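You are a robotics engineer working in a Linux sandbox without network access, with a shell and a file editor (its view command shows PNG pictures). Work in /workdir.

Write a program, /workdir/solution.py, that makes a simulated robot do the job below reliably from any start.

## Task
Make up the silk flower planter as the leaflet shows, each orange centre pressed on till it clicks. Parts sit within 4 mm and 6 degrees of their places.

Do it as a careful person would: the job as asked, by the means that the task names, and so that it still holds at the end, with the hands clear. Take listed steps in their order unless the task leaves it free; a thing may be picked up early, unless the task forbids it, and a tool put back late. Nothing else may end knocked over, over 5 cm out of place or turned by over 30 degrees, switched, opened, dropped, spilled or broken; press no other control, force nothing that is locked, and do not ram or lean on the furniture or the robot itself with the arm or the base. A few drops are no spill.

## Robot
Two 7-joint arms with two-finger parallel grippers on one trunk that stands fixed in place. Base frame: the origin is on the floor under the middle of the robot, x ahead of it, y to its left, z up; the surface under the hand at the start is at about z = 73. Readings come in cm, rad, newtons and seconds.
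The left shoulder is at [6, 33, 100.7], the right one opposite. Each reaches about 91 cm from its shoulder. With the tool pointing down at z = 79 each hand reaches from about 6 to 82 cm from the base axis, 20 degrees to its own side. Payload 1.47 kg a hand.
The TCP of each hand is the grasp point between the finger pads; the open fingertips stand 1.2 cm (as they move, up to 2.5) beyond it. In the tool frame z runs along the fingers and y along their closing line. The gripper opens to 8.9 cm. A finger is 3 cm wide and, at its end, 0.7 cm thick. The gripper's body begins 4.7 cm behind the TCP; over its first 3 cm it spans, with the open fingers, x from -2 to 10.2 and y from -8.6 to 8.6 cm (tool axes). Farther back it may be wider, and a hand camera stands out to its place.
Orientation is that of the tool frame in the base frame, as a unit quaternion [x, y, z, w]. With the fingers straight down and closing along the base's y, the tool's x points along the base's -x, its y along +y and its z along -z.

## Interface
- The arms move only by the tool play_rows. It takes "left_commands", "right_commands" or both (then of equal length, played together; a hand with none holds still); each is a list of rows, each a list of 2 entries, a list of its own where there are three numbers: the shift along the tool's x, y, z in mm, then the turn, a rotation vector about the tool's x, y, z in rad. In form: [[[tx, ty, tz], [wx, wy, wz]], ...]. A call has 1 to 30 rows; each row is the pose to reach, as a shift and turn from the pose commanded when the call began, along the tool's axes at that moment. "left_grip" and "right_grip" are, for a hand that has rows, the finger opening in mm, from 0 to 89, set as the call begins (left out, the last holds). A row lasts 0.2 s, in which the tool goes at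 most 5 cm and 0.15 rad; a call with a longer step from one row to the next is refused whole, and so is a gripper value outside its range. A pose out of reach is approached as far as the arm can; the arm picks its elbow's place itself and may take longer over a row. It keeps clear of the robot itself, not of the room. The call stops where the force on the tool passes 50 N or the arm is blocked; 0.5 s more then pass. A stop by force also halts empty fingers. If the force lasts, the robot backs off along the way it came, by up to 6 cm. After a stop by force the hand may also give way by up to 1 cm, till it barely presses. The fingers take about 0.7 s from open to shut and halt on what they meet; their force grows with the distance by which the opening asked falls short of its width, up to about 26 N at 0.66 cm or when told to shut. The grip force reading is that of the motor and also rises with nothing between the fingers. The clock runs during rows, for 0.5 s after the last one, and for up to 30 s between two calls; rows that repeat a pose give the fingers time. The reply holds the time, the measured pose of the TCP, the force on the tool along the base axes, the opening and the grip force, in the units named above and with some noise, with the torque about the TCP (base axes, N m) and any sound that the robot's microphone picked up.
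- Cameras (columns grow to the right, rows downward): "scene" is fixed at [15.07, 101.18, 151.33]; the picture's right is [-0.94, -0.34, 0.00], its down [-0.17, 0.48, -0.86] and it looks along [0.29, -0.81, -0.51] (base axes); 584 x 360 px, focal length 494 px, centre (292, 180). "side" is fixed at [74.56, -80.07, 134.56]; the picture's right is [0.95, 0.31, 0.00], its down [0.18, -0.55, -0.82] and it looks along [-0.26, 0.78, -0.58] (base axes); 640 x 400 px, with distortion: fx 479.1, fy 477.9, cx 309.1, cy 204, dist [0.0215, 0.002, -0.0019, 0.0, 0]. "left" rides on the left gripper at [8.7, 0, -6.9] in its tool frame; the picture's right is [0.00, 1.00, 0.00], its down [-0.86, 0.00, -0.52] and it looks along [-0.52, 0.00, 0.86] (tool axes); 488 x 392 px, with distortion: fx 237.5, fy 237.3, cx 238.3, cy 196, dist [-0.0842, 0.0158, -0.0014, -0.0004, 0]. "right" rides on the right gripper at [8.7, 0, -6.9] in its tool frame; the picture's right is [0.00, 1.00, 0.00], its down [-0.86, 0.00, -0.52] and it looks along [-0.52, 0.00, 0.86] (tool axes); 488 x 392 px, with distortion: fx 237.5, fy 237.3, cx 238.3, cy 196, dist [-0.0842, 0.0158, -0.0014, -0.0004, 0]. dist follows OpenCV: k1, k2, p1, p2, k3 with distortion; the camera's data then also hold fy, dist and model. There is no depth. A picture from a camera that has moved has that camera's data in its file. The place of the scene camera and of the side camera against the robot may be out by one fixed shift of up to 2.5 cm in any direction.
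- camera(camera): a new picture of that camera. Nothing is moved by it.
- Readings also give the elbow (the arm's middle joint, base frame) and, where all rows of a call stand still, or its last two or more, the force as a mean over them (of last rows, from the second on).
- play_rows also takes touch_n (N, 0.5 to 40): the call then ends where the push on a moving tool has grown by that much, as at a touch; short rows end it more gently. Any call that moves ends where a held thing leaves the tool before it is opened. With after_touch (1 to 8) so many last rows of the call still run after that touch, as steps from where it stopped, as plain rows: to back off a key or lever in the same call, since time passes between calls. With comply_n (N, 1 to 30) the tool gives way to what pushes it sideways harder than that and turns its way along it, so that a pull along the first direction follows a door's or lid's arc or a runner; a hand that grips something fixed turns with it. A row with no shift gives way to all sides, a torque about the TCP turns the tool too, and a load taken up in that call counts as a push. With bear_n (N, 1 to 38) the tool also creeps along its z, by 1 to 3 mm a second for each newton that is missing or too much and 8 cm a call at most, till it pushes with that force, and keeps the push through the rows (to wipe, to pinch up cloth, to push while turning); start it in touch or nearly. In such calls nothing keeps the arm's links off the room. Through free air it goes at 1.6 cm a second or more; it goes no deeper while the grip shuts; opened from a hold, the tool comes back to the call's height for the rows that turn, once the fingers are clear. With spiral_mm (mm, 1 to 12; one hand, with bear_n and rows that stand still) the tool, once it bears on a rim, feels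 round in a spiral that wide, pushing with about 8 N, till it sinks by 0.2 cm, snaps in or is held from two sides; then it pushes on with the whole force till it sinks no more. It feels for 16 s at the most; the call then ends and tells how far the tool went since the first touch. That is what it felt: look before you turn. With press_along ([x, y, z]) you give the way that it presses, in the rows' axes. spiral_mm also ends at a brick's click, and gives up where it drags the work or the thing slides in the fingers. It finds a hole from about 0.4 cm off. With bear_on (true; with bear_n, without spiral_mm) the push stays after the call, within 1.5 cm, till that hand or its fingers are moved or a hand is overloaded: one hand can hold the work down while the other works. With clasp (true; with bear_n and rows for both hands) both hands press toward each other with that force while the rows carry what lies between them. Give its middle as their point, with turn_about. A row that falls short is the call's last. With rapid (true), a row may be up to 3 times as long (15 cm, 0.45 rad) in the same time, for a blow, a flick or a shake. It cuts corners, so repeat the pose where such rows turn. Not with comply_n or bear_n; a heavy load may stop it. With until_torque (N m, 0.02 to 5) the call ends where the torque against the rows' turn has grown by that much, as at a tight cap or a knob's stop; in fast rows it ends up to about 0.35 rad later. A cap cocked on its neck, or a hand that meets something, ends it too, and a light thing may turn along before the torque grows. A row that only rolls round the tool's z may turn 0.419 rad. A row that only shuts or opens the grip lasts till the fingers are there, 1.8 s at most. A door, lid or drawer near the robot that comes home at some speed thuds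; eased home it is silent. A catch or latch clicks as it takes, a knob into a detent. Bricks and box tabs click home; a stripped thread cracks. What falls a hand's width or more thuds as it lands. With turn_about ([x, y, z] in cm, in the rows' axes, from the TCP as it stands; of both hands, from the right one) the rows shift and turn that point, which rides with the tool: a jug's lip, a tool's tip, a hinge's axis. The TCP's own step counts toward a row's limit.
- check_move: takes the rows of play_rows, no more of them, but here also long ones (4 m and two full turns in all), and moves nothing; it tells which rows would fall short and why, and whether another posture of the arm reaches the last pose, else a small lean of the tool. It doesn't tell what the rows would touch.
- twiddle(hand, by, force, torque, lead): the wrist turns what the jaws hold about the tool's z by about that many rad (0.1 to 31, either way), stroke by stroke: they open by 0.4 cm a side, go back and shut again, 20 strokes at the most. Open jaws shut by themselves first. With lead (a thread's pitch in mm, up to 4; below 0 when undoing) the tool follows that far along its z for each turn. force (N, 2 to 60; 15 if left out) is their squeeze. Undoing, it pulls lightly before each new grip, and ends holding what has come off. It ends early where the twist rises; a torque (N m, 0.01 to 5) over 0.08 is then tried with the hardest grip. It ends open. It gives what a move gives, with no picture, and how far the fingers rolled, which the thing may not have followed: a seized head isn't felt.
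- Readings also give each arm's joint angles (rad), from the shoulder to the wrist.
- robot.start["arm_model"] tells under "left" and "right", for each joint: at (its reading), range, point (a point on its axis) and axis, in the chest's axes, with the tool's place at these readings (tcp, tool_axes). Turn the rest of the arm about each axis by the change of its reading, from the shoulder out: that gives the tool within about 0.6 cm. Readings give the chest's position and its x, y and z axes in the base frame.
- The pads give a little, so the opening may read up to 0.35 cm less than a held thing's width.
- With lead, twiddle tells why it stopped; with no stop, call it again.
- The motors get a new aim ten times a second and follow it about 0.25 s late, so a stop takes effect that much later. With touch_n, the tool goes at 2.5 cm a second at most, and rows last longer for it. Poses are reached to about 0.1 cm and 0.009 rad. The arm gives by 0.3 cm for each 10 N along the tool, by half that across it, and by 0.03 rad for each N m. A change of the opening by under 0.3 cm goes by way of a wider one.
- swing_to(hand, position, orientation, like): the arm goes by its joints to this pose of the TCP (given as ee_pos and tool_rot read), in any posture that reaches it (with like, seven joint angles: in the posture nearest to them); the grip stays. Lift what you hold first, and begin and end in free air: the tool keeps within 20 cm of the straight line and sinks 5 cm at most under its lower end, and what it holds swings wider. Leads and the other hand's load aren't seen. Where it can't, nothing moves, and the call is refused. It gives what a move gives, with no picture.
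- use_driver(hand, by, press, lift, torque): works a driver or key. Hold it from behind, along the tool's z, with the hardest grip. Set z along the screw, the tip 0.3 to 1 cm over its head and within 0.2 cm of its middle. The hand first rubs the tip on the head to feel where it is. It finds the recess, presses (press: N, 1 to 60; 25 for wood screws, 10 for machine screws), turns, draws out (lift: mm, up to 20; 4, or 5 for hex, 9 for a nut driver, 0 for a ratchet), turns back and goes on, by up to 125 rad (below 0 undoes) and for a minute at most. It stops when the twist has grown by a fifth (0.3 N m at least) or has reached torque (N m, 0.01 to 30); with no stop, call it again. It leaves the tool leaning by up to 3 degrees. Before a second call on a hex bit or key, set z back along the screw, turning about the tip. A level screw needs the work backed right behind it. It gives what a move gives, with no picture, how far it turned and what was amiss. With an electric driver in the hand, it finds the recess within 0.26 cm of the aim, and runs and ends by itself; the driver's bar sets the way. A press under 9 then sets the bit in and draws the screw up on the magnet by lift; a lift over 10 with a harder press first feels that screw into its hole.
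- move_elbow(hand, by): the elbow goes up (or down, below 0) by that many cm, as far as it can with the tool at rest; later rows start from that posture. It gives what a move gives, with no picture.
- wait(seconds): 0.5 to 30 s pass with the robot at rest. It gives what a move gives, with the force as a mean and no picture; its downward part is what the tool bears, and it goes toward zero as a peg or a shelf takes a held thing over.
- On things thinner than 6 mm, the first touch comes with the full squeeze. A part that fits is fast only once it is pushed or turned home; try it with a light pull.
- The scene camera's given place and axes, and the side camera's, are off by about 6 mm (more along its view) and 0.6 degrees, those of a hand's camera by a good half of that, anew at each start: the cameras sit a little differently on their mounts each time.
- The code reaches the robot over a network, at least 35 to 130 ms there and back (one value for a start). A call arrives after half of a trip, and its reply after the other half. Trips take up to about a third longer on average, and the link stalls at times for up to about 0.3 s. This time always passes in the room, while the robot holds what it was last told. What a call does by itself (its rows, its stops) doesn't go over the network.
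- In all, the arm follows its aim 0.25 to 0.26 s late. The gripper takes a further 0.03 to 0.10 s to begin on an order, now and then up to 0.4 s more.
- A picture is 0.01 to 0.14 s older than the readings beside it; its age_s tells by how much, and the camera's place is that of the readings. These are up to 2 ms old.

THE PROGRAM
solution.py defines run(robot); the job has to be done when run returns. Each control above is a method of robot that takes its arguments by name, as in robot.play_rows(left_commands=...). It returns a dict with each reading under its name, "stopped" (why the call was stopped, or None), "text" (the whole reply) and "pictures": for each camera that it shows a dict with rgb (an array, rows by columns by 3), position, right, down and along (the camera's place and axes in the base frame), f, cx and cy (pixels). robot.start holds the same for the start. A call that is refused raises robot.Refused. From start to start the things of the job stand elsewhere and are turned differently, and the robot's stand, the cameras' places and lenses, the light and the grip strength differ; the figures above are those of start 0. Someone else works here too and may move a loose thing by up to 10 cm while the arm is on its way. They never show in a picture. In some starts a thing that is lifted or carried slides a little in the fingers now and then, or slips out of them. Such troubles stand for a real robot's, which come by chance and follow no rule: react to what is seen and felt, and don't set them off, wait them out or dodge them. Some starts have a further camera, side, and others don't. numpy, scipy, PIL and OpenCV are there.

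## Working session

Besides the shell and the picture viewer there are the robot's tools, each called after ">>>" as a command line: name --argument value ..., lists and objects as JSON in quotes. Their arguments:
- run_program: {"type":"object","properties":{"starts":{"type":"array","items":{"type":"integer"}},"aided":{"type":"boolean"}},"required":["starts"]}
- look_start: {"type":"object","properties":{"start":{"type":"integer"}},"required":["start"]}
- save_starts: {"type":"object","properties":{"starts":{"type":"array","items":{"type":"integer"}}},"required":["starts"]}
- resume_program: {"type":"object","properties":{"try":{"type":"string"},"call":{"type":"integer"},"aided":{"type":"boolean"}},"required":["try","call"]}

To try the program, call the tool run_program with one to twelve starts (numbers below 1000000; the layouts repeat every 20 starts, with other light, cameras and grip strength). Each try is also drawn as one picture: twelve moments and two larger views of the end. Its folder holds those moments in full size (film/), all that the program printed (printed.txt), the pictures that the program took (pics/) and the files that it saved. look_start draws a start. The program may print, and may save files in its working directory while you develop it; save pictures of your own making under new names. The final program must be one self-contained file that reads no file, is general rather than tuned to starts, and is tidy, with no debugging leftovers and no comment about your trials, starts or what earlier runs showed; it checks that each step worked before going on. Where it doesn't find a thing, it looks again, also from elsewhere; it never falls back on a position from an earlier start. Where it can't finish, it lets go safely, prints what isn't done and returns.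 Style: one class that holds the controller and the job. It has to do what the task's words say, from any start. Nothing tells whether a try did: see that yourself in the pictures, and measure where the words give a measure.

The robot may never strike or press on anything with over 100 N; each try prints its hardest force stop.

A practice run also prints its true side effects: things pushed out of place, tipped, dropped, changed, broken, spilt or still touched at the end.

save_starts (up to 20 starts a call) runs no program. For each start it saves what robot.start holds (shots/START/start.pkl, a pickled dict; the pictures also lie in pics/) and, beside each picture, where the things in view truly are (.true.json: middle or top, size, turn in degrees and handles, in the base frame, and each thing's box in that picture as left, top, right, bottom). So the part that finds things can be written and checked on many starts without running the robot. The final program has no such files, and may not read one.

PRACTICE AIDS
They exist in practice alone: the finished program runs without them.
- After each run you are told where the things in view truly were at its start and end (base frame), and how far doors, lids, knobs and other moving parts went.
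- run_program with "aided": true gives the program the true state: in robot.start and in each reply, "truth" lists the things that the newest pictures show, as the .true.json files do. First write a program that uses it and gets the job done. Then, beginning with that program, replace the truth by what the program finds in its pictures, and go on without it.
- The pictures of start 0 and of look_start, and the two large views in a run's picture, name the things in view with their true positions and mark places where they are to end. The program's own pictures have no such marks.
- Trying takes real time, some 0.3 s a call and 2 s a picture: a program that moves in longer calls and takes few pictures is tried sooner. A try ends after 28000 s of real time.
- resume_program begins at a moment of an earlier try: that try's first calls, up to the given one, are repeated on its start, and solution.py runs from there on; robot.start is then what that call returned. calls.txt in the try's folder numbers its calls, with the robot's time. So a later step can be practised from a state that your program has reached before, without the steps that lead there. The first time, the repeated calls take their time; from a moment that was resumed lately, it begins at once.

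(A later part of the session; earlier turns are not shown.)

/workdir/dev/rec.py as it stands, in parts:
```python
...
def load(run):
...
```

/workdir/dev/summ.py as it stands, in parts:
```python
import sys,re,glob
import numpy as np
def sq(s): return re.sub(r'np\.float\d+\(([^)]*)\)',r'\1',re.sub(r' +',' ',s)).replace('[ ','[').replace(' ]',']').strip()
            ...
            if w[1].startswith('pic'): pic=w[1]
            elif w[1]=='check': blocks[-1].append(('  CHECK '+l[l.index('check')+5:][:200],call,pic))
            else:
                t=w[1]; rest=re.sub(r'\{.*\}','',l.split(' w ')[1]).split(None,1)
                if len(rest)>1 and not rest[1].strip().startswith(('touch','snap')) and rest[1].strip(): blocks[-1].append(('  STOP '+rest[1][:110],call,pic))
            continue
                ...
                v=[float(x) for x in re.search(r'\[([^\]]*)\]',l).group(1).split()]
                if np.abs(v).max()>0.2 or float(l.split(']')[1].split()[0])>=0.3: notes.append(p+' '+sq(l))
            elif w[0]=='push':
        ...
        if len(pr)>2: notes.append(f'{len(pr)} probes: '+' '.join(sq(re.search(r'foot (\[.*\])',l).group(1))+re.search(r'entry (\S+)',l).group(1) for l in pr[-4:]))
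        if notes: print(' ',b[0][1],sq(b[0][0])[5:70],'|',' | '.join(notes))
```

```bash
cd /workdir; python dev/summ.py 016 | cut -c1-1100
```

```text
== 016_start309 #247 t456 7 plans | Stopped because no way was found to take a leaf to its place. Steps not done: leaf, calyx, large, small, centre.
  #114 stem ['yellow'] [50.7 20.9 73.5] left 8 0 | #132 pic31 STOP stopped in row 4 (left hand): touch;
  #153 leaf ['yellow'] [48.5 2.7 73.] right 0 0 | pic36 hub [0. 0. 0.] inf w 1.86 | #171 pic36 STOP stopped in row 7 (right hand): touch; | #174 pic36 STOP stopped in row 7 (right hand): touch; | #177 pic36 STOP stopped in row 7 (right hand): touch; | #180 pic36 STOP stopped in row 7 (right hand): touch; | #183 pic36 STOP stopped in row 7 (right hand): touch; | 6 probes: [-0.02 -0.12]-3.41 [0.01 0.16]-3.43 [-0.1 0.06]-3.44 [0.06 -0.18]-7.03
  #189 leaf [] [60.4 31.4 73.] left 24 90 | #202 pic37 STOP stopped in row 15 (left hand): touch;
  #204 leaf ['purple'] [43.5 -1.5 73.] right 0 0 | pic39 hub [0. 0. 0.] inf w 1.83 | #221 pic39 STOP stopped in row 7 (right hand): touch; | #224 pic39 STOP stopped in row 7 (right hand): touch; | #227 pic39 STOP stopped in row 6 (right hand): touch; | #230 pic39 STOP stopped in row 7 (right hand): touch; | #233 pic39 STOP stopped in row 7 (right hand): touch; | #236 pic39 STOP stopped in row 6 (right hand): touch; | #239 pic39 STOP stopped in row 7 (right hand): touch; | #245 pic39 MISHAP no way was found to take a leaf to its place | #245 pic39 MISHAP no way was found to take a leaf to its place | #245 pic39 MISHAP no way was found to take a leaf to its place | #245 pic39 MISHAP no way was found to take a leaf to its place | #245 pic39 MISHAP no way was found to take a leaf to its place | #245 pic39 MISHAP no way was found to take a leaf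 to its place | FINAL 5 parts; yel leaf yaw-1, pur leaf z90.7 yaw0 | 8 probes: [0.02 -0.1]-3.39 [-0.05 -0.19]-3.41 [0.15 0.26]-3.4 [0.17 -0.11]-7.09
== 016_start330 #269 t455 6 plans | Stopped because no way was found to take a leaf to its place. Steps not done: leaf, calyx, large, small, centre.
  #153 bow ['bow'] [45.6 3.9 73.] left 0 0 | #168 pic50 STOP stopped in row 4 (left hand): touch;
  #173 stem ['purple'] [57.4 8.9 73.5] right 8 0 | #191 pic53 STOP stopped in row 4 (right hand): touch;
  #193 stem ['yellow'] [61.2 8.9 73.5] right 8 0 | #207 pic55 STOP stopped in row 4 (right hand): touch;
  #209 stem ['pink'] [65. 9. 73.5] left 0 0 | #225 pic57 STOP stopped in row 4 (left hand): touch;
  #230 leaf ['yellow'] [46.4 18. 73.] right 0 0 | pic60 hub [0. 0. 0.] inf w 1.85
  #250 leaf ['purple'] [56. 16.5 73.] right 0 0 | pic62 hub [0. 0. 0.] inf w 1.84 | #267 pic62 MISHAP no way was found to take a leaf to its place | #267 pic62 MISHAP no way was found to take a leaf to its place | #267 pic62 MISHAP no way was found to take a leaf to its place | #267 pic62 MISHAP no way was found to take a leaf to its place | #267 pic62 MISHAP no way was found to take a leaf to its place | #267 pic62 MISHAP no way was found to take a leaf to its place | FINAL 5 parts; yel leaf yaw0, pur leaf z90.7 yaw0
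== 016_start351 #137 t157 0 plans | Stopped because not all the parts were found. Steps not done: bow, stem, leaf, calyx, large, small, centre.
   y | CHECK left hand would fall short: row 2, 3, 4, 5, 6, 7, 8, 9, 10, 11, 12, 13, 14 (row 2: joint 7 at its end (1 is at the shoulder); short by 1.2 cm and 0.087 rad; another posture of the arm reaches the las | NO WAY left [51. 4. 93. 0. 0. 0.] [42. 23. 103. 90. 0. 0.] 1 | CHECK left hand would fall short: row 2, 3, 4, 5, 6, 7, 8, 9, 10, 11, 12, 13, 14 (row 2: joint 7 at its end (1 is at the shoulder); short by 2.0 cm and 0.227 rad; another posture of the arm reaches the las | NO WAY left [51. 4. 93. 0. 0. 0.] [32. 22. 103. 180. -20. 0.] 1 | CHECK left hand would fall short: row 2, 3, 4, 5, 6, 7, 8, 9, 10, 11, 12, 13, 14 (row 2: joint 7 at its end (1 is at the shoulder); short by 2.6 cm and 0.209 rad; another posture of the arm reaches the las | NO WAY left [51. 4. 93. 0. 0. 0.] [64. 42. 104. 180. -28. 0.] 1 | CHECK left hand would fall short: row 2, 3, 4, 5, 6, 7, 8, 9, 10, 11, 12, 13 (row 2: joint 7 at its end (1 is at the shoulder); short by 1.8 cm and 0.227 rad; another posture of the arm reaches the last po | NO WAY left [51. 4. 93. 0. 0. 0.] [60. 21. 104. 165. -28. 0.] 1 | 
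== 016_start373 #137 t164 0 plans | Stopped because not all the parts were found. Steps not done: bow, stem, leaf, calyx, large, small, centre.
   y | CHECK left hand would fall short: row 3, 4, 5, 6, 7, 8, 9, 10, 11, 12, 13, 14 (row 3: joint 7 at its end (1 is at the shoulder); short by 1.1 cm and 0.087 rad; another posture of the arm reaches the last p | NO WAY left [50. 7. 93. 0. 0. 0.] [41. 23. 103. 90. 0. 0.] 1 | CHECK left hand would fall short: row 2, 3, 4, 5, 6, 7, 8, 9, 10, 11, 12, 13, 14 (row 2: joint 7 at its end (1 is at the shoulder); short by 1.0 cm and 0.122 rad; another posture of the arm reaches the las | NO WAY left [50. 7. 93. 0. 0. 0.] [31. 22. 103. 180. -20. 0.] 1 | CHECK left hand would fall short: row 2, 3, 4, 5, 6, 7, 8, 9, 10, 11, 12, 13, 14 (row 2: joint 7 at its end (1 is at the shoulder); short by 1.1 cm and 0.087 rad; another posture of the arm reaches the las | NO WAY left [50. 7. 93. 0. 0. 0.] [63. 45. 104. 180. -28. 0.] 1 | CHECK left hand would fall short: row 2, 3, 4, 5, 6, 7, 8, 9, 10, 11, 12, 13 (row 2: joint 7 at its end (1 is at the shoulder); short by 0.9 cm and 0.14 rad; another posture of the arm reaches the last pos | NO WAY left [50. 7. 93. 0. 0. 0.] [59. 24. 104. 165. -28. 0.] 1 | 
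== 016_start396 #638 t1054 25 plans | The planter is made up.
  #79 bow ['bow'] [46.5 0.3 73.] left 0 0 | #98 pic26 STOP stopped in row 4 (left hand): touch;
  #140 stem ['purple'] [71. 18.3 73.5] left 0 0 | #155 pic33 STOP stopped in row 10 (left hand): touch;
  #164 leaf ['yellow'] [40.4 22.3 73.] left 0 0 | pic36 hub [0. 0. 0.] inf w 1.86
  #184 leaf ['pink'] [76.8 29.1 73.] left -8 0 | pic38 hub [0. 0. 0.] inf w 2.07 | #202 pic38 STOP stopped in row 9 (left hand): touch; | #204 pic38 MISHAP the leaf would not go into its place | #207 pic38 STOP stopped in row 17 (left hand): touch; | #228 pic44 BLOB leaf [46.5 -0.3 74.5] 1003 3 | WAYS [(0 0.0 0.82) (180 1.2 0.64) (70 0.9 0.53) (70 0.9 0.48) (0 0.0 0.82) (3 0.0 0.82)] | FOUND leaf [46.4 -0.2 73.] tilt 0 None 0.82 TRUE ([0.1, 0.1], 0.0, 'yaw', -70.7, 'tilt', 0)
  #228 leaf ['purple'] [46.4 -0.2 73.] left 0 0 | pic46 hub [0. 0. 0.] inf w 1.83
  #249 leaf ['pink'] [61.2 30.1 73.] left -8 0 | CHECK left hand would fall short: row 13, 14, 15, 16 (row 13: joint 7 at its end (1 is at the shoulder); short by 0.2 cm and 0.733 rad; another posture of the arm reaches the last pose) | NO WAY left [64. 10. 91. 91. 0. 0.] [62. 30. 82. 326. 0. 0.] 5 | CHECK left hand would fall short: row 14, 15, 16, 17 (row 14: joint 7 at its end (1 is at the shoulder); short by 0.2 cm and 0.611 rad; another posture of the arm reaches the last pose) | NO WAY left [64. 10. 91. 91. 0. 0.] [64. 28. 83. 326. -2. 0.] 5 | CHECK left hand would fall short: row 14, 15, 16, 17 (row 14: joint 7 at its end (1 is at the shoulder); short by 0.1 cm and 0.611 rad; another posture of the arm reaches the last pose) | NO WAY left [64. 10. 91. 91. 0. 0.] [63. 28. 82. 311. -12. 0.] 6 | #252 pic46 MISHAP there is no room for the fingers at the leaf
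  #252 leaf [] [61.2 30.1 73.] left 8 90 | #263 pic47 STOP stopped in row 16 (left hand): touch;
  #265 leaf ['pink'] [46.6 0. 73.] right 0 0 | #279 pic48 MISHAP the leaf has shifted in the fingers | #282 pic48 STOP stopped in row 15 (right hand): touch;
  #284 leaf ['pink'] [41.9 1.4 73.] right 0 0 | #300 pic50 STOP stopped in row 6 (right hand): touch; | #302 pic50 MISHAP the leaf would not go into its place | #305 pic50 STOP stopped in row 15 (right hand): touch; | #326 pic56 BLOB leaf [46.5 0.3 74.5] 1028 3 | WAYS [(0 0.0 0.84) (180 1.2 0.65) (70 0.9 0.56) (70 0.9 0.49) (0 0.0 0.84) (2 0.1 0.84)] | FOUND leaf [46.4 0.1 73.] tilt 0 None 0.84 TRUE ([0.1, 0.1], 0.0, 'yaw', 69.3, 'tilt', 0)
  #326 leaf ['pink'] [46.4 0.1 73.] right 0 0 | pic58 hub [0. 0. 0.] inf w 1.84 | #349 pic58 STOP stopped in row 7 (right hand): touch;
  #358 calyx ['purple'] [40.7 -7.2 73.] left 0 0 | pic61 hub [0.06 -0.21 0.] 0.01 w 3.06 | #379 pic61 STOP stopped in row 4 (left hand): touch;
  #381 calyx ['pink'] [55.2 3.1 73.] right 0 0 | #400 pic63 STOP stopped in row 6 (right hand): touch;
  #402 calyx ['yellow'] [49.1 34.3 73.] left 8 0 | pic65 hub [0.11 -0.22 0.] 0.02 w 3.28 | #423 pic65 STOP stopped in row 6 (left hand): touch;
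  #428 large ['purple'] [62.8 -19. 73.] right -16 0 | #437 pic67 BAD GRASP True 5.32 | #439 pic67 MISHAP the purple large could not be gripped | #458 pic73 BLOB large [62.7 -19.1 75.] 2432 3 | WAYS [(0 0.0 0.84) (180 2.9 0.81) (180 1.8 0.67) (70 2.1 0.63) (0 0.0 0.84) (2 0.0 0.84)] | FOUND large [62.7 -19.2 73.] tilt 0 None 0.84 TRUE ([0.0, -0.0], 0.0, 'yaw', -72.7, 'tilt', 0)
  #458 large ['purple'] [62.7 -19.2 73.] right -16 0 | pic75 hub [0.16 -0.27 0.] 0.2 w 5.79 | #473 pic75 STOP stopped in row 28 (right hand): touch;
  #475 large ['yellow'] [52.1 -18.8 73.] right 0 0 | #493 pic77 STOP stopped in row 26 (right hand): touch;
  #495 large ['pink'] [41.9 -17.8 73.] right 0 0 | #510 pic79 STOP stopped in row 26 (right hand): touch;
  #515 small ['pink'] [56.8 -8.3 73.] right 24 0 | pic82 hub [0.02 0.23 0.] 0.4 w 4.04
  #575 centre ['purple'] [47.7 -8.3 73.] left 0 0 | #595 pic89 STOP stopped in row 13 (left hand): touch; snap
  #597 centre ['pink'] [43.1 8.9 73.] right 0 0 | #613 pic91 STOP stopped in row 13 (right hand): touch; snap
  #615 centre ['yellow'] [52. 19.3 73.] right 0 0 | #631 pic93 STOP stopped in row 14 (right hand): touch; snap | FINAL 15 parts; pin leaf yaw0, yel leaf yaw1, pur leaf yaw0
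== 016_start419 #775 t1338 34 plans | The planter is made up.
  #79 calyx [] [68.8 12.5 73.] left 0 0 | #96 pic25 STOP stopped in row 15 (left hand): touch;
  #98 bow ['bow'] [55.6 27.4 73.] left 0 0 | #114 pic27 STOP stopped in row 10 (left hand): touch; | #117 pic27 STOP stopped in row 8 (left hand): touch; | #120 pic27 STOP stopped in row 9 (left hand): touch; | #123 pic27 STOP stopped in row 10 (left hand): touch; | #126 pic27 STOP stopped in row 8 (left hand): touch; | #130 pic27 STOP stopped in row 4 (left hand): touch; | 6 probes: [-0.03 0.07]-0.13 [-0.1 0.06]-0.2 [-0.12 -0.06]-0.09 [-0.14 0.15]-3.21
  #154 stem ['purple'] [65.1 19. 73.5] left -8 0 | CHECK left hand would fall short: row 11, 12, 13, 14, 15 (row 11: joint 1 at its end (1 is at the shoulder); short by 1.4 cm and 0.035 rad; another posture of the arm reaches the last pose) | NO WAY left [65. 19. 87. 10. -8. 0.] [61. -6. 92. 50. -8. 0.] 4 | #168 pic31 MISHAP the left arm has no way to [61. -6. 92.] | #171 pic31 STOP stopped in row 15 (left hand): touch;
  #173 stem ['yellow'] [48.1 10.6 73.] left 0 0 | #193 pic33 STOP stopped in row 4 (left hand): touch;
  #195 stem ['purple'] [61.2 19. 73.5] left 0 0 | CHECK left hand would fall short: row 15, 16, 17, 18, 19, 20 (row 15: joint 1 at its end (1 is at the shoulder); short by 0.6 cm and 0.0 rad; another posture of the arm reaches the last pose) | NO WAY left [61. 19. 87. 40. 0. 0.] [60. -7. 91. 20. 0. 0.] 6 | #206 pic34 MISHAP the left arm has no way to [60. -7. 91.] | #209 pic34 STOP stopped in row 17 (left hand): touch;
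  #211 stem ['purple'] [47.9 10.6 73.] left 0 0 | CHECK left hand would fall short: row 8, 9, 10, 11, 12 (row 8: joint 1 at its end (1 is at the shoulder); short by 2.2 cm and 0.035 rad; another posture of the arm reaches the last pose) | NO WAY left [48. 10. 86. 20. 0. 0.] [60. -7. 91. 0. 0. 0.] 5 | #223 pic35 MISHAP the left arm has no way to [60. -7. 91.] | #226 pic35 STOP stopped in row 15 (left hand): touch;
  #228 stem ['purple'] [45. 7.5 73.] left 0 0 | CHECK left hand would fall short: row 8, 9, 10, 11, 12 (row 8: joint 1 at its end (1 is at the shoulder); short by 3.0 cm and 0.052 rad; another posture of the arm reaches the last pose) | NO WAY left [45. 7. 86. 20. 0. 0.] [60. -7. 91. 40. 0. 0.] 4 | #238 pic36 MISHAP the left arm has no way to [60. -7. 91.] | #241 pic36 STOP stopped in row 13 (left hand): touch;
  #243 stem ['purple'] [48. 10.5 73.] left 0 0 | CHECK left hand would fall short: row 8, 9, 10, 11, 12 (row 8: joint 1 at its end (1 is at the shoulder); short by 2.1 cm and 0.07 rad; another posture of the arm reaches the last pose) | NO WAY left [48. 10. 86. 20. 0. 0.] [60. -7. 91. -20. 0. 0.] 5 | #253 pic37 MISHAP the left arm has no way to [60. -7. 91.] | #256 pic37 STOP stopped in row 14 (left hand): touch;
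  #258 stem ['purple'] [45. 7.6 73.] left 0 0 | CHECK left hand would fall short: row 8, 9, 10, 11, 12, 13 (row 8: joint 1 at its end (1 is at the shoulder); short by 0.7 cm and 0.017 rad; another posture of the arm reaches the last pose) | NO WAY left [45. 7. 86. 20. 0. 0.] [60. -7. 91. 60. 0. 0.] 4 | #269 pic38 MISHAP the left arm has no way to [60. -7. 91.] | #272 pic38 STOP stopped in row 15 (left hand): touch;
  #298 leaf ['yellow'] [74.5 29.6 73.] left 0 0 | pic43 hub [0. 0. 0.] inf w 1.84 | #315 pic43 STOP stopped in row 7 (left hand): touch; | #318 pic43 STOP stopped in row 7 (left hand): touch; | #321 pic43 STOP stopped in row 7 (left hand): touch; | 4 probes: [-0.02 -0.01]-3.39 [0.07 0.14]-3.4 [0.04 -0.17]-3.39 [-0.04 0.09]-6.99
  #327 leaf ['purple'] [67.2 29. 73.] left 0 0 | CHECK left hand would fall short: row 14, 15, 16, 17, 18 (row 14: joint 1 at its end (1 is at the shoulder); short by 2.0 cm and 0.017 rad; another posture of the arm reaches the last pose) | NO WAY left [67. 29. 79. 100. 0. 0.] [60. -6. 93. 90. 0. 0.] 6 | #339 pic44 MISHAP the left arm has no way to [60. -6. 93.] | #342 pic44 STOP stopped in row 16 (left hand): touch;
  #344 leaf ['purple'] [48. 10.4 73.] right 0 0 | pic46 hub [0. 0. 0.] inf w 1.84 | #368 pic46 STOP stopped in row 6 (right hand): touch;
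  #374 leaf ['pink'] [42.1 32.8 73.] left -8 0 | pic48 hub [0. 0. 0.] inf w 1.79 | #395 pic48 STOP stopped in row 6 (left hand): touch; | #398 pic48 STOP stopped in row 8 (left hand): touch; | 3 probes: [0.01 0.03]-3.46 [0. -0.26]-3.45 [-0.15 -0.11]-7.0
  #407 calyx ['yellow'] [35.6 18.7 73.] left 0 0 | #423 pic51 STOP stopped in row 6 (left hand): touch;
  #425 calyx ['pink'] [40.5 0. 73.] left 0 0 | #443 pic53 STOP stopped in row 5 (left hand): touch;
  #445 calyx ['purple'] [46.5 24.9 73.] left 0 0 | CHECK left hand would fall short: row 13, 14, 15, 16 (row 13: joint 1 at its end (1 is at the shoulder); short by 2.4 cm and 0.035 rad; another posture of the arm reaches the last pose) | NO WAY left [47. 25. 79. 50. 0. 0.] [60. -7. 93. 20. 0. 0.] 4 | #458 pic54 MISHAP the left arm has no way to [60. -7. 93.] | #461 pic54 STOP stopped in row 16 (left hand): touch;
  #463 calyx ['purple'] [40.5 -0. 73.] left 0 0 | CHECK left hand would fall short: row 8, 9, 10, 11, 12 (row 8: joint 1 at its end (1 is at the shoulder); short by 1.2 cm and 0.017 rad; another posture of the arm reaches the last pose) | NO WAY left [41. -0. 79. 20. 0. 0.] [60. -7. 93. 40. 0. 0.] 4 | #475 pic55 MISHAP the left arm has no way to [60. -7. 93.] | #478 pic55 STOP stopped in row 14 (left hand): touch;
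< truncated lines 58-115 >
...der); short by 0.5 cm and 2.042 rad; another posture of the arm reaches the last pose) | NO WAY right [49. -5. 95. -2. 24. 0.] [65. -22. 78. -2
  #563 small ['yellow'] [38.6 33.4 73.] left 0 0 | #568 pic78 MISHAP the yellow small is not where it was | #587 pic84 BLOB small [38.4 32.5 73.7] 60 3 | WAYS [(180 1.9 0.53) (70 1.3 0.49) (70 1.3 0.48) (70 1.3 0.47) (180 1.9 0.53) (176 2.0 0.53)] | FOUND small [38.3 33.6 74.8] tilt 180 None 0.53 TRUE ([-1.6, -58.5], 0.0, 'yaw', -12.9, 'tilt', 0)
  #587 small [] [38.3 33.6 74.8] left 0 0 | #591 pic84 BAD GRASP True 3.0 | #593 pic84 MISHAP the yellow small could not be gripped | #612 pic90 BLOB small [38.4 32.5 73.7] 57 3 | WAYS [(180 1.9 0.53) (70 1.3 0.5) (70 1.3 0.48) (70 1.3 0.47) (180 1.9 0.53) (178 1.9 0.53)] | FOUND small [38.3 33.5 74.8] tilt 180 None 0.53 TRUE ([-1.6, -58.4], 0.0, 'yaw', -12.9, 'tilt', 0)
  #612 small [] [38.3 33.5 74.8] left 0 0 | #617 pic90 BAD GRASP True 3.01 | #619 pic90 MISHAP the yellow small could not be gripped | CHECK left hand would fall short: row 18 (row 18: joint 7 at its end (1 is at the shoulder); short by 0.0 cm and 0.122 rad; another posture of the arm reaches the last pose) | NO WAY left [38. 33. 78. 244. -56. 0.] [33. 32. 95. 20. 0. 0.] 9 | CHECK left hand would fall short: row 18, 19 (row 18: joint 7 at its end (1 is at the shoulder); short by 0.0 cm and 0.192 rad; another posture of the arm reaches the last pose) | NO WAY left [38. 33. 78. 244. -56. 0.] [39. 34. 97. 20. -2. 0.] 9 | CHECK left hand would fall short: row 12, 13 (row 12: joint 2, 7 at its end (1 is at the shoulder); short by 0.1 cm and 0.157 rad; another posture of the arm reaches the last pose) | NO WAY left [38. 33. 78. 244. -56. 0.] [35. 32. 98. 20. 20. 0.] 9 | #639 pic95 BLOB small [38.7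 32.4 73.9] 46 3 | WAYS [(180 1.9 0.53) (70 1.3 0.5) (70 1.3 0.5) (70 1.3 0.49) (180 1.9 0.53) (178 1.9 0.53)] | FOUND small [38.4 33.6 74.8] tilt 180 None 0.53 TRUE ([-1.7, -58.5], 0.0, 'yaw', -1
  #639 small [] [38.4 33.6 74.8] left 0 0 | #643 pic95 BAD GRASP True 3.05 | #645 pic95 MISHAP the yellow small could not be gripped | #665 pic101 BLOB small [38.4 32.6 73.7] 58 3 | WAYS [(180 1.9 0.53) (70 1.3 0.49) (70 1.3 0.48) (70 1.3 0.47) (180 1.9 0.53) (178 1.9 0.53)] | FOUND small [38.3 33.7 74.8] tilt 180 None 0.53 TRUE ([-1.6, -58.6], 0.0, 'yaw', -12.9, 'tilt', 0)
  #665 small [] [38.3 33.7 74.8] left 0 0 | #669 pic101 BAD GRASP True 3.01 | #671 pic101 MISHAP the yellow small could not be gripped | CHECK left hand would fall short: row 17, 18, 19 (row 17: joint 7 at its end (1 is at the shoulder); short by 0.0 cm and 0.471 rad; another posture of the arm reaches the last pose) | NO WAY left [38. 33. 78. 261. -56. 0.] [34. 31. 95. 35. 0. 0.] 8 | CHECK left hand would fall short: row 16, 17 (row 16: joint 7 at its end (1 is at the shoulder); short by 0.2 cm and 0.297 rad; another posture of the arm reaches the last pose) | NO WAY left [38. 33. 78. 261. -56. 0.] [44. 36. 97. 20. -4. 0.] 6 | CHECK left hand would fall short: row 16, 17 (row 16: joint 7 at its end (1 is at the shoulder); short by 0.0 cm and 0.209 rad; another posture of the arm reaches the last pose) | NO WAY left [38. 33. 78. 261. -56. 0.] [39. 34. 98. 35. 8. 0.] 6 | #691 pic106 BLOB small [38.4 32.6 73.9] 62 3 | WAYS [(180 1.9 0.53) (70 1.3 0.49) (70 1.3 0.49) (70 1.3 0.48) (180 1.9 0.53) (179 1.9 0.53)] | FOUND small [38.3 33.7 74.8] tilt 180 None 0.53 TRUE ([-1.6, -58.6], 0.0, 
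  #691 small [] [38.3 33.7 74.8] left 0 0 | #695 pic106 BAD GRASP True 3.0 | #697 pic106 MISHAP the yellow small could not be gripped | #716 pic112 BLOB small [38.5 32.9 73.7] 58 3 | WAYS [(180 1.9 0.53) (70 1.3 0.5) (70 1.3 0.5) (70 1.3 0.48) (180 1.9 0.53) (178 1.9 0.53)] | FOUND small [38.4 33.9 74.8] tilt 180 None 0.53 TRUE ([-1.7, -58.8], 0.0, 'yaw', -12.9, 'tilt', 0)
  #716 small [] [38.4 33.9 74.8] left 0 0 | #720 pic112 BAD GRASP True 2.96 | #722 pic112 MISHAP the yellow small could not be gripped | FINAL 13 parts; pin leaf yaw-2, yel leaf yaw0, pur leaf yaw0
== 016_start487 #469 t833 13 plans | Stopped because no way was found to take a leaf to its place. Steps not done: leaf, calyx, large, small, centre.
  #111 stem ['pink'] [59.6 26.6 73.5] left 16 0 | #128 pic32 STOP stopped in row 11 (left hand): touch; | #131 pic32 STOP stopped in row 9 (left hand): touch; | #134 pic32 STOP stopped in row 10 (left hand): touch; | 4 probes: [0.01 0.05]-0.26 [-0.02 -0.05]-0.16 [0.11 0.01]-0.13 [-0.07 0.14]-3.3
  #140 stem ['yellow'] [63.4 26.5 73.5] left 8 0 | #157 pic34 STOP stopped in row 9 (left hand): touch; | #160 pic34 STOP stopped in row 10 (left hand): touch; | #163 pic34 STOP stopped in row 9 (left hand): touch; | #166 pic34 STOP stopped in row 8 (left hand): touch; | 5 probes: [-0.07 -0.08]-0.1 [0.03 0.03]-0.17 [0.11 -0.08]-0.03 [-0.08 0.08]-3.21
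  #192 leaf ['yellow'] [41.3 36. 73.] left -8 0 | #199 pic38 STOP stopped in row 1 (left hand): the force on the tool passed its limit at 50 N (the readings are from after the | pic39 hub [0. 0. 0.] inf w 1.69 | #205 pic39 STOP stopped in row 5 (left hand): touch; | #209 pic39 STOP stopped in row 6 (left hand): touch; | #212 pic39 STOP stopped in row 7 (left hand): touch; | #217 pic39 STOP stopped in row 17 (left hand): touch; | #220 pic39 STOP stopped in row 8 (left hand): touch; | #223 pic39 STOP stopped in row 7 (left hand): touch; | #226 pic39 STOP stopped in row 9 (left hand): touch; | #230 pic39 STOP stopped in row 12 (left hand): touch; | #235 pic39 STOP stopped in row 13 (left hand): touch; | #239 pic39 STOP stopped in row 7 (left hand): touch; | #241 pic39 MISHAP the leaf would not go into its place | #243 pic39 STOP stopped in row 7 (left hand): the held thing left the tool; the commanded pose is now the measured one | #244 pic39 MISHAP the green leaf slipped out of the fingers | #263 pic45 BLOB leaf [57.8 3.1 74.] 597 3 | WAYS [(0 0.0 0.52) (180 1.2 0.49) (70 0.9 0.45) (70
  #263 centre [] [58.4 0.1 73.] left 8 0 | #267 pic46 MISHAP the orange centre is not where it was | #286 pic52 BLOB centre [56.2 -1.4 74.2] 99 3 | WAYS [(0 0.0 0.74) (180 2.5 0.66) (90 0.7 0.57) (90 0.7 0.56) (0 0.0 0.74) (2 0.0 0.75)] | FOUND centre [56.2 -1.3 73.] tilt 0 None 0.74 TRUE None
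  #286 leaf ['yellow'] [75.8 32.1 73.] left 8 0 | #298 pic54 DOUBT | CHECK left hand would fall short: row 13, 14, 15, 16, 17, 18, 19, 20, 21 (row 13: joint 7 at its end (1 is at the shoulder); short by 0.2 cm and 1.396 rad; another posture of the arm reaches the last pose) | NO WAY left [66. -2. 93. 270. 8. 0.] [58. -2. 103. 0. 0. 0.] 4 | CHECK left hand would fall short: row 15, 16, 17, 18, 19, 20, 22, 23 (row 15: joint 7 at its end (1 is at the shoulder); short by 0.2 cm and 1.344 rad; another posture of the arm reaches the last pose) | NO WAY left [66. -2. 93. 270. 8. 0.] [60. -2. 106. 0. 20. 0.] 5 | CHECK left hand would fall short: row 13, 14, 15, 16, 17, 18 (row 13: joint 7 at its end (1 is at the shoulder); short by 0.2 cm and 1.344 rad; another posture of the arm reaches the last pose) | NO WAY left [66. -2. 93. 270. 8. 0.] [59. 0. 103. -15. 0. 0.] 4 | CHECK left hand would fall short: row 13, 14, 15, 16, 17, 18, 19 (row 13: joint 7 at its end (1 is at the shoulder); short by 0.2 cm and 1.466 rad; another posture of the arm reaches the last pose) | NO WAY left [66. -2. 93. 2
  #318 leaf [] [63.3 35.9 73.] left 16 90 | #330 pic56 STOP stopped in row 15 (left hand): touch;
  #332 leaf ['purple'] [48.1 14.9 73.] left 0 0 | #340 pic57 MISHAP the green leaf slipped out of the fingers | #359 pic63 BLOB leaf [47.1 12.3 74.1] 189 3 | WAYS [(70 0.9 0.72) (0 0.0 0.51) (180 1.2 0.5) (70 0.9 0.38) (0 0.0 0.51) (71 0.9 0.72)] | FOUND leaf [47.3 12.8 73.9] tilt 71 None 0.72 TRUE ([0.1, 0.1], -0.3, 'yaw', 38.6, 'tilt', 72)
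  #359 leaf [] [47.3 12.8 73.9] left 0 90 | #365 pic63 STOP stopped in row 4 (left hand): the held thing left the tool; the commanded pose is now the measured one | #365 pic63 MISHAP the green leaf slipped out of the fingers | #384 pic69 BLOB leaf [46. 15.2 74.2] 708 3 | WAYS [(0 0.0 0.82) (180 1.2 0.62) (70 0.9 0.55) (70 0.9 0.52) (0 0.0 0.82) (2 0.0 0.82)] | FOUND leaf [46. 15.2 73.] tilt 0 None 0.82 TRUE ([-0.0, 0.0], 0.0, 'yaw', 18.6, 'tilt', 0)
  #384 leaf ['purple'] [46. 15.2 73.] left 0 0 | #398 pic70 MISHAP the leaf has shifted in the fingers | #401 pic70 STOP stopped in row 16 (left hand): touch;
  #403 leaf ['purple'] [47.9 19.5 73.] left 0 0 | pic72 hub [0. 0. 0.] inf w 1.99 | #419 pic72 STOP stopped in row 7 (left hand): touch;
  #425 leaf [] [57.6 3.6 73.] left 16 90 | #428 pic73 MISHAP the green leaf is not where it was | #447 pic79 BLOB leaf [57.9 2.9 74.] 565 3 | WAYS [(0 0.0 0.51) (180 1.2 0.49) (70 0.9 0.45) (70 0.9 0.44) (0 0.0 0.51) (6 0.1 0.51)] | #457 pic82 BLOB leaf [62.9 -0.4 81.5] 98 3 | WAYS [(0 4.7 0.55) (180 5.9 0.47) (70 5.6 0.39) (55 6.5 0.35) (0 4.7 0.55) (2 4.9 0.56)] | #467 pic85 BLOB leaf [63.9 -4.6 79.9] 19 3 | WAYS [(0 4.7 0.6) (180 5.9 0.46) (180 7.5 0.45) (70 5.6 0.44) (0 4.7 0.6) (0 4.9 0.64)] | FOUND leaf [65.3 -2. 77.7] tilt 0 None 0.6 TRUE ([-0.1, -0.1], 4.8, 'yaw', -9.4, 'tilt', 0) | #467 pic85 MISHAP no way was found to take a leaf to its place | #467 pic85 MISHAP no way was found to take a leaf to its place | #467 pic85 MISHAP no way was found to take a leaf to its place | #467 pic85 MISHAP no way was found to take a leaf to its place | #467 pic85 MISHAP no way was found to take a leaf to its place | #467 pic85 MISHAP no way was found to take a leaf to its place | FINAL 4 parts; yel leaf z78.5 yaw-9, pur leaf yaw0
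== 016_start503 #533 t903 22 plans | The planter is made up.
  #79 calyx [] [63.9 12.8 73.] left 0 0 | #94 pic25 STOP stopped in row 16 (left hand): touch;
  #96 bow ['bow'] [62.1 29.7 73.] left 8 0 | #112 pic27 STOP stopped in row 4 (left hand): touch;
  #117 stem ['pink'] [53.9 30.1 73.5] left 0 0 | #134 pic30 STOP stopped in row 4 (left hand): touch;
  #136 stem ['yellow'] [50.1 30.6 73.5] left 0 0 | #152 pic32 STOP stopped in row 4 (left hand): touch;
  #177 leaf ['yellow'] [41.7 15.1 73.] left 0 0 | pic37 hub [0. 0. 0.] inf w 1.81
  #201 leaf ['purple'] [37.5 40.8 73.] left 0 0 | pic39 hub [0. 0. 0.] inf w 1.85
  #222 leaf ['pink'] [48.3 40.2 73.] left 8 0 | CHECK left hand would fall short: row 13, 14, 15, 16 (row 13: joint 7 at its end (1 is at the shoulder); short by 0.2 cm and 0.785 rad; another posture of the arm reaches the last pose) | NO WAY left [48. 40. 79. 66. 8. 0.] [56. 19. 93. 272. 8. 0.] 4 | #232 pic40 MISHAP the left arm has no way to [56. 19. 93.] | #235 pic40 STOP stopped in row 15 (left hand): touch;
  #237 leaf ['pink'] [32.9 16.5 73.] left 0 0 | pic42 hub [0. 0. 0.] inf w 1.85
  #259 calyx ['yellow'] [40.5 -10.5 73.] left 0 0 | #270 pic44 BAD GRASP True 0.0 | #272 pic44 MISHAP the green calyx could not be gripped | #293 pic50 BLOB calyx [34.5 -8.9 74.2] 366 3 | WAYS [(0 0.0 0.8) (180 0.8 0.65) (70 1.2 0.56) (70 1.2 0.56) (0 0.0 0.8) (0 0.0 0.8)] | FOUND calyx [34.4 -9. 73.] tilt 0 None 0.8 TRUE ([0.1, -0.0], 0.0, 'yaw', -31.2, 'tilt', 0)
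  #293 calyx ['pink'] [40.1 20.8 73.] left 0 0 | #309 pic52 STOP stopped in row 5 (left hand): touch;
  #311 calyx ['yellow'] [46.2 3.8 73.] left 0 0 | #329 pic54 STOP stopped in row 6 (left hand): touch;
  #331 calyx ['purple'] [34.4 -9. 73.] left 0 0 | #346 pic56 STOP stopped in row 5 (left hand): touch; | pic57 review leaf pink -3.1 0.72 TRUE ([0.1, -0.0], 7.1, 'yaw', -1.2, 'tilt', 0) | #351 pic57 STRAIGHTEN leaf pink -3.1 left [50.75137773 18.3166293 83.18477826 2.23817206 45. 0.] 0.1
  #364 large ['pink'] [45.2 -19.6 73.] left 0 0 | #378 pic60 STOP stopped in row 28 (left hand): touch;
  #380 large ['purple'] [55.7 -18.4 73.] right 0 0 | #396 pic62 STOP stopped in row 28 (right hand): touch;
  #398 large ['yellow'] [37.1 -1. 73.] right 0 0 | #411 pic64 STOP stopped in row 28 (right hand): touch;
  #473 centre ['yellow'] [45.7 -4.7 73.] left 0 0 | #491 pic74 STOP stopped in row 12 (left hand): touch; snap
  #493 centre ['pink'] [48.7 -10.2 73.] left 0 0 | #509 pic76 STOP stopped in row 14 (left hand): touch; snap
  #511 centre ['purple'] [62.2 -10.6 73.] right 0 0 | #526 pic78 STOP stopped in row 13 (right hand): touch; snap | FINAL 15 parts; pin leaf yaw0, yel leaf yaw-1, pur leaf yaw0
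== 016_start520 #520 t901 22 plans | The planter is made up.
  #82 large [] [73.8 -7. 72.9] right 8 0 | #93 pic26 STOP stopped in row 15 (right hand): touch;
  #95 small [] [73.6 -23.2 72.9] right 0 0 | #106 pic27 STOP stopped in row 15 (right hand): touch;
  #108 bow ['bow'] [56.4 -3.4 72.9] right 0 0 | #123 pic29 STOP stopped in row 9 (right hand): touch; | #126 pic29 STOP stopped in row 9 (right hand): touch; | #129 pic29 STOP stopped in row 9 (right hand): touch; | #133 pic29 STOP stopped in row 4 (right hand): touch; | 4 probes: [0.01 -0.06]-0.22 [0.02 -0.02]-0.17 [-0.06 0.]-0.17 [-0.04 -0.13]-3.21
  #193 leaf ['purple'] [52.5 9.7 72.9] right 0 0 | pic39 hub [0. 0. 0.] inf w 2.06 | #211 pic39 STOP stopped in row 8 (right hand): touch; | #213 pic39 MISHAP the leaf would not go into its place | #216 pic39 STOP stopped in row 16 (right hand): touch; | #237 pic45 BLOB leaf [48.1 9. 74.5] 1093 3 | WAYS [(0 0.0 0.84) (180 1.2 0.65) (70 0.9 0.56) (70 0.9 0.49) (0 0.0 0.84) (0 0.1 0.85)] | FOUND leaf [48. 8.9 72.9] tilt 0 None 0.84 TRUE ([-0.0, 0.0], 0.0, 'yaw', 70.0, 'tilt', 0)
  #237 leaf ['purple'] [48. 8.9 72.9] right 0 0 | pic47 hub [0. 0. 0.] inf w 1.84
  #256 leaf ['yellow'] [38.5 2.3 72.9] right 0 0 | pic49 hub [0. 0. 0.] inf w 1.83
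  #273 leaf ['pink'] [50.9 20.7 72.9] left 0 0 | pic51 hub [0. 0. 0.] inf w 2.04 | pic52 review leaf pink -3.9 0.77 TRUE ([-0.0, -0.0], 7.1, 'yaw', -2.0, 'tilt', 0) | #297 pic52 STRAIGHTEN leaf pink -3.9 left [60.26442928 -2.18808942 83.1441148 -0.03004457 45. 0.] 0.1 | #302 pic52 STOP stopped in row 22 (left hand): touch;
  #307 calyx ['pink'] [39.5 -5.3 72.9] right 0 0 | #324 pic55 STOP stopped in row 6 (right hand): touch;
  #326 calyx ['yellow'] [56.2 -15.1 72.9] right 0 0 | #340 pic57 STOP stopped in row 6 (right hand): touch;
  #342 calyx ['purple'] [82.8 26.6 72.9] left 24 0 | #360 pic59 STOP stopped in row 6 (left hand): touch;
  #365 large ['purple'] [45.6 -25.3 72.9] right 0 0 | #383 pic62 STOP stopped in row 28 (right hand): touch;
  #385 large ['yellow'] [48.1 -0. 72.9] right 0 0 | #399 pic64 STOP stopped in row 28 (right hand): touch;
  #401 large ['pink'] [64.4 -32.9 72.9] right 0 0 | #414 pic66 STOP stopped in row 28 (right hand): touch;
  #470 centre ['pink'] [39.4 18.9 72.9] right 0 0 | #483 pic76 STOP stopped in row 13 (right hand): touch; snap
  #485 centre ['purple'] [41.1 9.5 72.9] right 0 0 | #498 pic78 STOP stopped in row 13 (right hand): touch; snap
  #500 centre ['yellow'] [45.8 -31.6 72.9] right 0 0 | #513 pic80 STOP stopped in row 14 (right hand): touch; snap | FINAL 15 parts; pin leaf yaw1, yel leaf yaw0, pur leaf yaw-2
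```

```bash
cd /workdir; export OMP_NUM_THREADS=1 OPENBLAS_NUM_THREADS=1
python - <<'E'
s=open('/workdir/dev/summ.py').read()
s=s.replace("if len(rest)>1 and not rest[1].strip().startswith(('touch','snap')) and rest[1].strip():","if len(rest)>1 and 'stopped' in rest[1] and 'touch' not in rest[1][:45]:")
s=s.replace("blocks[-1].append(('  CHECK '+l[l.index('check')+5:][:200],call,pic))","blocks[-1].append(('  CHECK '+(re.search(r'\\(row \\d+: ([^;(]*)',l) or [0,l[-80:]])[1],call,pic))")
s=s.replace("if notes: print(' ',b[0][1],sq(b[0][0])[5:70],'|',' | '.join(notes))","if notes: print(' ',b[0][1],sq(b[0][0])[5:70],'|',' | '.join(dict.fromkeys(notes))[:int(os.environ.get('W',700))])")
s=s.replace("import sys,re,glob","import sys,re,glob,os").replace("or float(l.split(']')[1].split()[0])>=0.3:","or 9>float(l.split(']')[1].split()[0])>=0.3:")
open('/workdir/dev/summ.py','w').write(s)
E
cat > tmp/t26.py <<'E'
import pickle,glob,numpy as np
np.set_printoptions(suppress=True,precision=2,linewidth=200)
s=pickle.load(open('shots/0/start.pkl','rb'))
for h in('left','right'):
    m=s['arm_model'][h]; print(h,{k:(v if k!='joints' else '') for k,v in m.items()} if isinstance(m,dict) else m)
    if isinstance(m,dict):
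        for j in m.get('joints',[]): print(j)
for i in range(20):
    s=pickle.load(open(f'shots/{i}/start.pkl','rb'))
    print(i,s['left_ee_pos'],np.array(s['left_joint angles']),s['right_ee_pos'],np.array(s['right_joint angles']))
E
python tmp/t26.py
```

```text
left {'at': [0.83113, -0.1679, -0.32952, 2.03959, -0.05637, 1.26187, -2.61869], 'range': [[-3.05433, 3.05433], [-2.02458, 2.05949], [-3.05433, 3.05433], [-0.05236, 3.15905], [-3.05433, 3.05433], [-1.65806, 3.10669], [-3.05433, 3.05433]], 'point': [[6.0, 33.0, 0.0], [6.0, 33.0, 0.0], [2.7, 36.62, 28.89], [7.26, 34.14, 29.72], [37.78, 17.05, 26.67], [37.78, 17.05, 26.67], [44.36, 13.25, 16.96]], 'axis': [[0.0, 0.0, -1.0], [0.7387, 0.674, 0.0], [0.1127, -0.1235, -0.9859], [0.4839, 0.8734, -0.0541], [-0.8251, 0.476, 0.3043], [0.4996, 0.8663, -0.0004], [0.0004, 0.0002, 1.0]], 'slides': [False, False, False, False, False, False, False], 'tcp': [44.35, 13.24, 1.98], 'tool_axes': [[-1.0, 0.0001, 0.0004], [0.0001, 1.0, -0.0002], [-0.0004, -0.0002, -1.0]]}
right {'at': [1.70536, -0.77545, -1.16221, 2.13785, -0.70703, 1.42122, -2.33473], 'range': [[-3.05433, 3.05433], [-2.02458, 2.05949], [-3.05433, 3.05433], [-0.05236, 3.15905], [-3.05433, 3.05433], [-1.65806, 3.10669], [-3.05433, 3.05433]], 'point': [[6.0, -33.0, 0.0], [6.0, -33.0, 0.0], [8.75, -53.33, 20.92], [13.32, -51.2, 22.38], [41.01, -29.61, 23.11], [41.01, -29.61, 23.11], [46.27, -24.13, 13.41]], 'axis': [[0.0, 0.0, 1.0], [-0.991, -0.1341, 0.0], [0.0939, -0.6937, 0.7141], [-0.4816, 0.5961, 0.6424], [0.6845, 0.7136, -0.149], [-0.7217, 0.6922, 0.0], [0.0, 0.0, -1.0]], 'slides': [False, False, False, False, False, False, False], 'tcp': [46.27, -24.13, -1.57], 'tool_axes': [[-1.0, 0.0007, 0.0], [0.0007, 1.0, 0.0], [0.0, 0.0, -1.0]]}
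0 [44.36, 13.24, 102.68] [ 0.83 -0.17 -0.33  2.04 -0.06  1.26 -2.62] [46.27, -24.13, 99.15] [ 1.71 -0.78 -1.16  2.14 -0.71  1.42 -2.33]
1 [44.78, 11.68, 98.8] [ 0.55 -0.1  -0.05  2.09 -0.01  1.15 -2.63] [36.26, -14.83, 108.07] [ 1.04 -0.47 -0.38  2.12 -0.17  1.46 -2.43]
2 [42.17, 19.03, 106.94] [ 0.67 -0.32 -0.26  2.06 -0.08  1.39 -2.7 ] [51.93, -20.58, 99.11] [-1.18  0.46  1.66  1.94 -0.48  1.28 -2.51]
3 [54.55, 32.27, 102.95] [ 1.78 -0.54 -1.47  1.81 -0.54  1.42 -2.72] [44.98, -10.97, 103.25] [ 0.55 -0.1  -0.03  1.97 -0.    1.28 -2.62]
4 [44.88, 24.86, 101.25] [ 1.33 -0.5  -0.94  2.17 -0.41  1.31 -2.57] [44.17, -13.89, 105.21] [ 1.46 -0.29 -0.87  1.98 -0.23  1.36 -2.48]
5 [39.83, 23.59, 104.14] [ 1.09 -0.57 -0.64  2.23 -0.33  1.4  -2.55] [42.03, -19.37, 104.77] [ 1.35 -0.49 -0.79  2.12 -0.35  1.4  -2.46]
6 [45.59, 33.67, 99.02] [-1.1  -0.47  0.93  2.23  0.4   1.24  2.78] [38.43, -7.52, 106.38] [ 0.71 -0.23 -0.04  2.   -0.01  1.37 -2.47]
7 [49.43, 26.7, 98.74] [ 1.51 -0.4  -1.22  2.09 -0.4   1.22 -2.68] [38.12, -8.95, 107.3] [ 0.84 -0.27 -0.17  2.01 -0.04  1.4  -2.46]
8 [45.66, 7.58, 100.9] [ 0.48 -0.02  0.09  1.94  0.    1.22 -2.57] [37.82, -26.6, 108.79] [ 1.29 -0.78 -0.7   2.15 -0.47  1.63 -2.43]
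9 [43.12, 16.81, 107.63] [ 1.28 -0.35 -0.72  1.98 -0.23  1.43 -2.52] [42.91, -17.38, 107.93] [ 1.33 -0.39 -0.76  1.98 -0.27  1.45 -2.5 ]
10 [44.41, 13.04, 99.77] [ 1.01 -0.16 -0.5   2.1  -0.08  1.18 -2.59] [43.15, -24.41, 106.37] [ 1.34 -0.57 -0.85  2.08 -0.42  1.48 -2.52]
11 [40.61, 42.49, 109.39] [-1.   -0.49  0.55  2.06  0.25  1.51  2.62] [39.01, -3.33, 105.87] [ 0.66 -0.12  0.07  1.91  0.01  1.35 -2.42]
12 [45.14, 28.51, 102.51] [ 1.67 -0.96 -1.05  2.1  -0.79  1.63 -2.32] [44.17, -13.9, 103.19] [ 1.31 -0.25 -0.76  2.04 -0.18  1.29 -2.52]
13 [44.46, 46.14, 101.91] [-1.17 -0.34  0.74  2.13  0.24  1.27  2.61] [46.02, -4.96, 99.43] [ 0.5   0.04  0.11  1.91 -0.01  1.19 -2.52]
14 [36.09, 15.19, 109.28] [ 1.07 -0.48 -0.41  2.09 -0.18  1.5  -2.42] [42.38, -18.58, 107.08] [ 1.44 -0.49 -0.83  2.03 -0.36  1.46 -2.43]
15 [42.82, 17.5, 102.53] [ 0.68 -0.27 -0.25  2.15 -0.07  1.26 -2.68] [43.62, -15.55, 105.28] [ 1.5  -0.39 -0.9   2.02 -0.31  1.38 -2.44]
16 [36.48, 14.28, 108.48] [ 1.07 -0.45 -0.4   2.1  -0.17  1.47 -2.42] [37.27, -12.03, 107.31] [ 1.08 -0.38 -0.4   2.08 -0.15  1.42 -2.41]
17 [42.24, 18.95, 107.65] [ 1.34 -0.46 -0.77  2.03 -0.32  1.47 -2.48] [40.89, -21.66, 104.9] [ 1.33 -0.59 -0.78  2.16 -0.41  1.44 -2.44]
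18 [44.69, 12.04, 101.43] [ 0.76 -0.13 -0.25  2.04 -0.04  1.23 -2.62] [48.1, -26.87, 101.97] [ 1.35 -0.39 -1.04  2.06 -0.35  1.3  -2.7 ]
19 [42.12, 32.84, 100.69] [ 1.57 -1.16 -0.99  2.22 -0.89  1.73 -2.31] [45.9, -6.12, 98.76] [ 0.49  0.02  0.1   1.95 -0.    1.16 -2.55]
```

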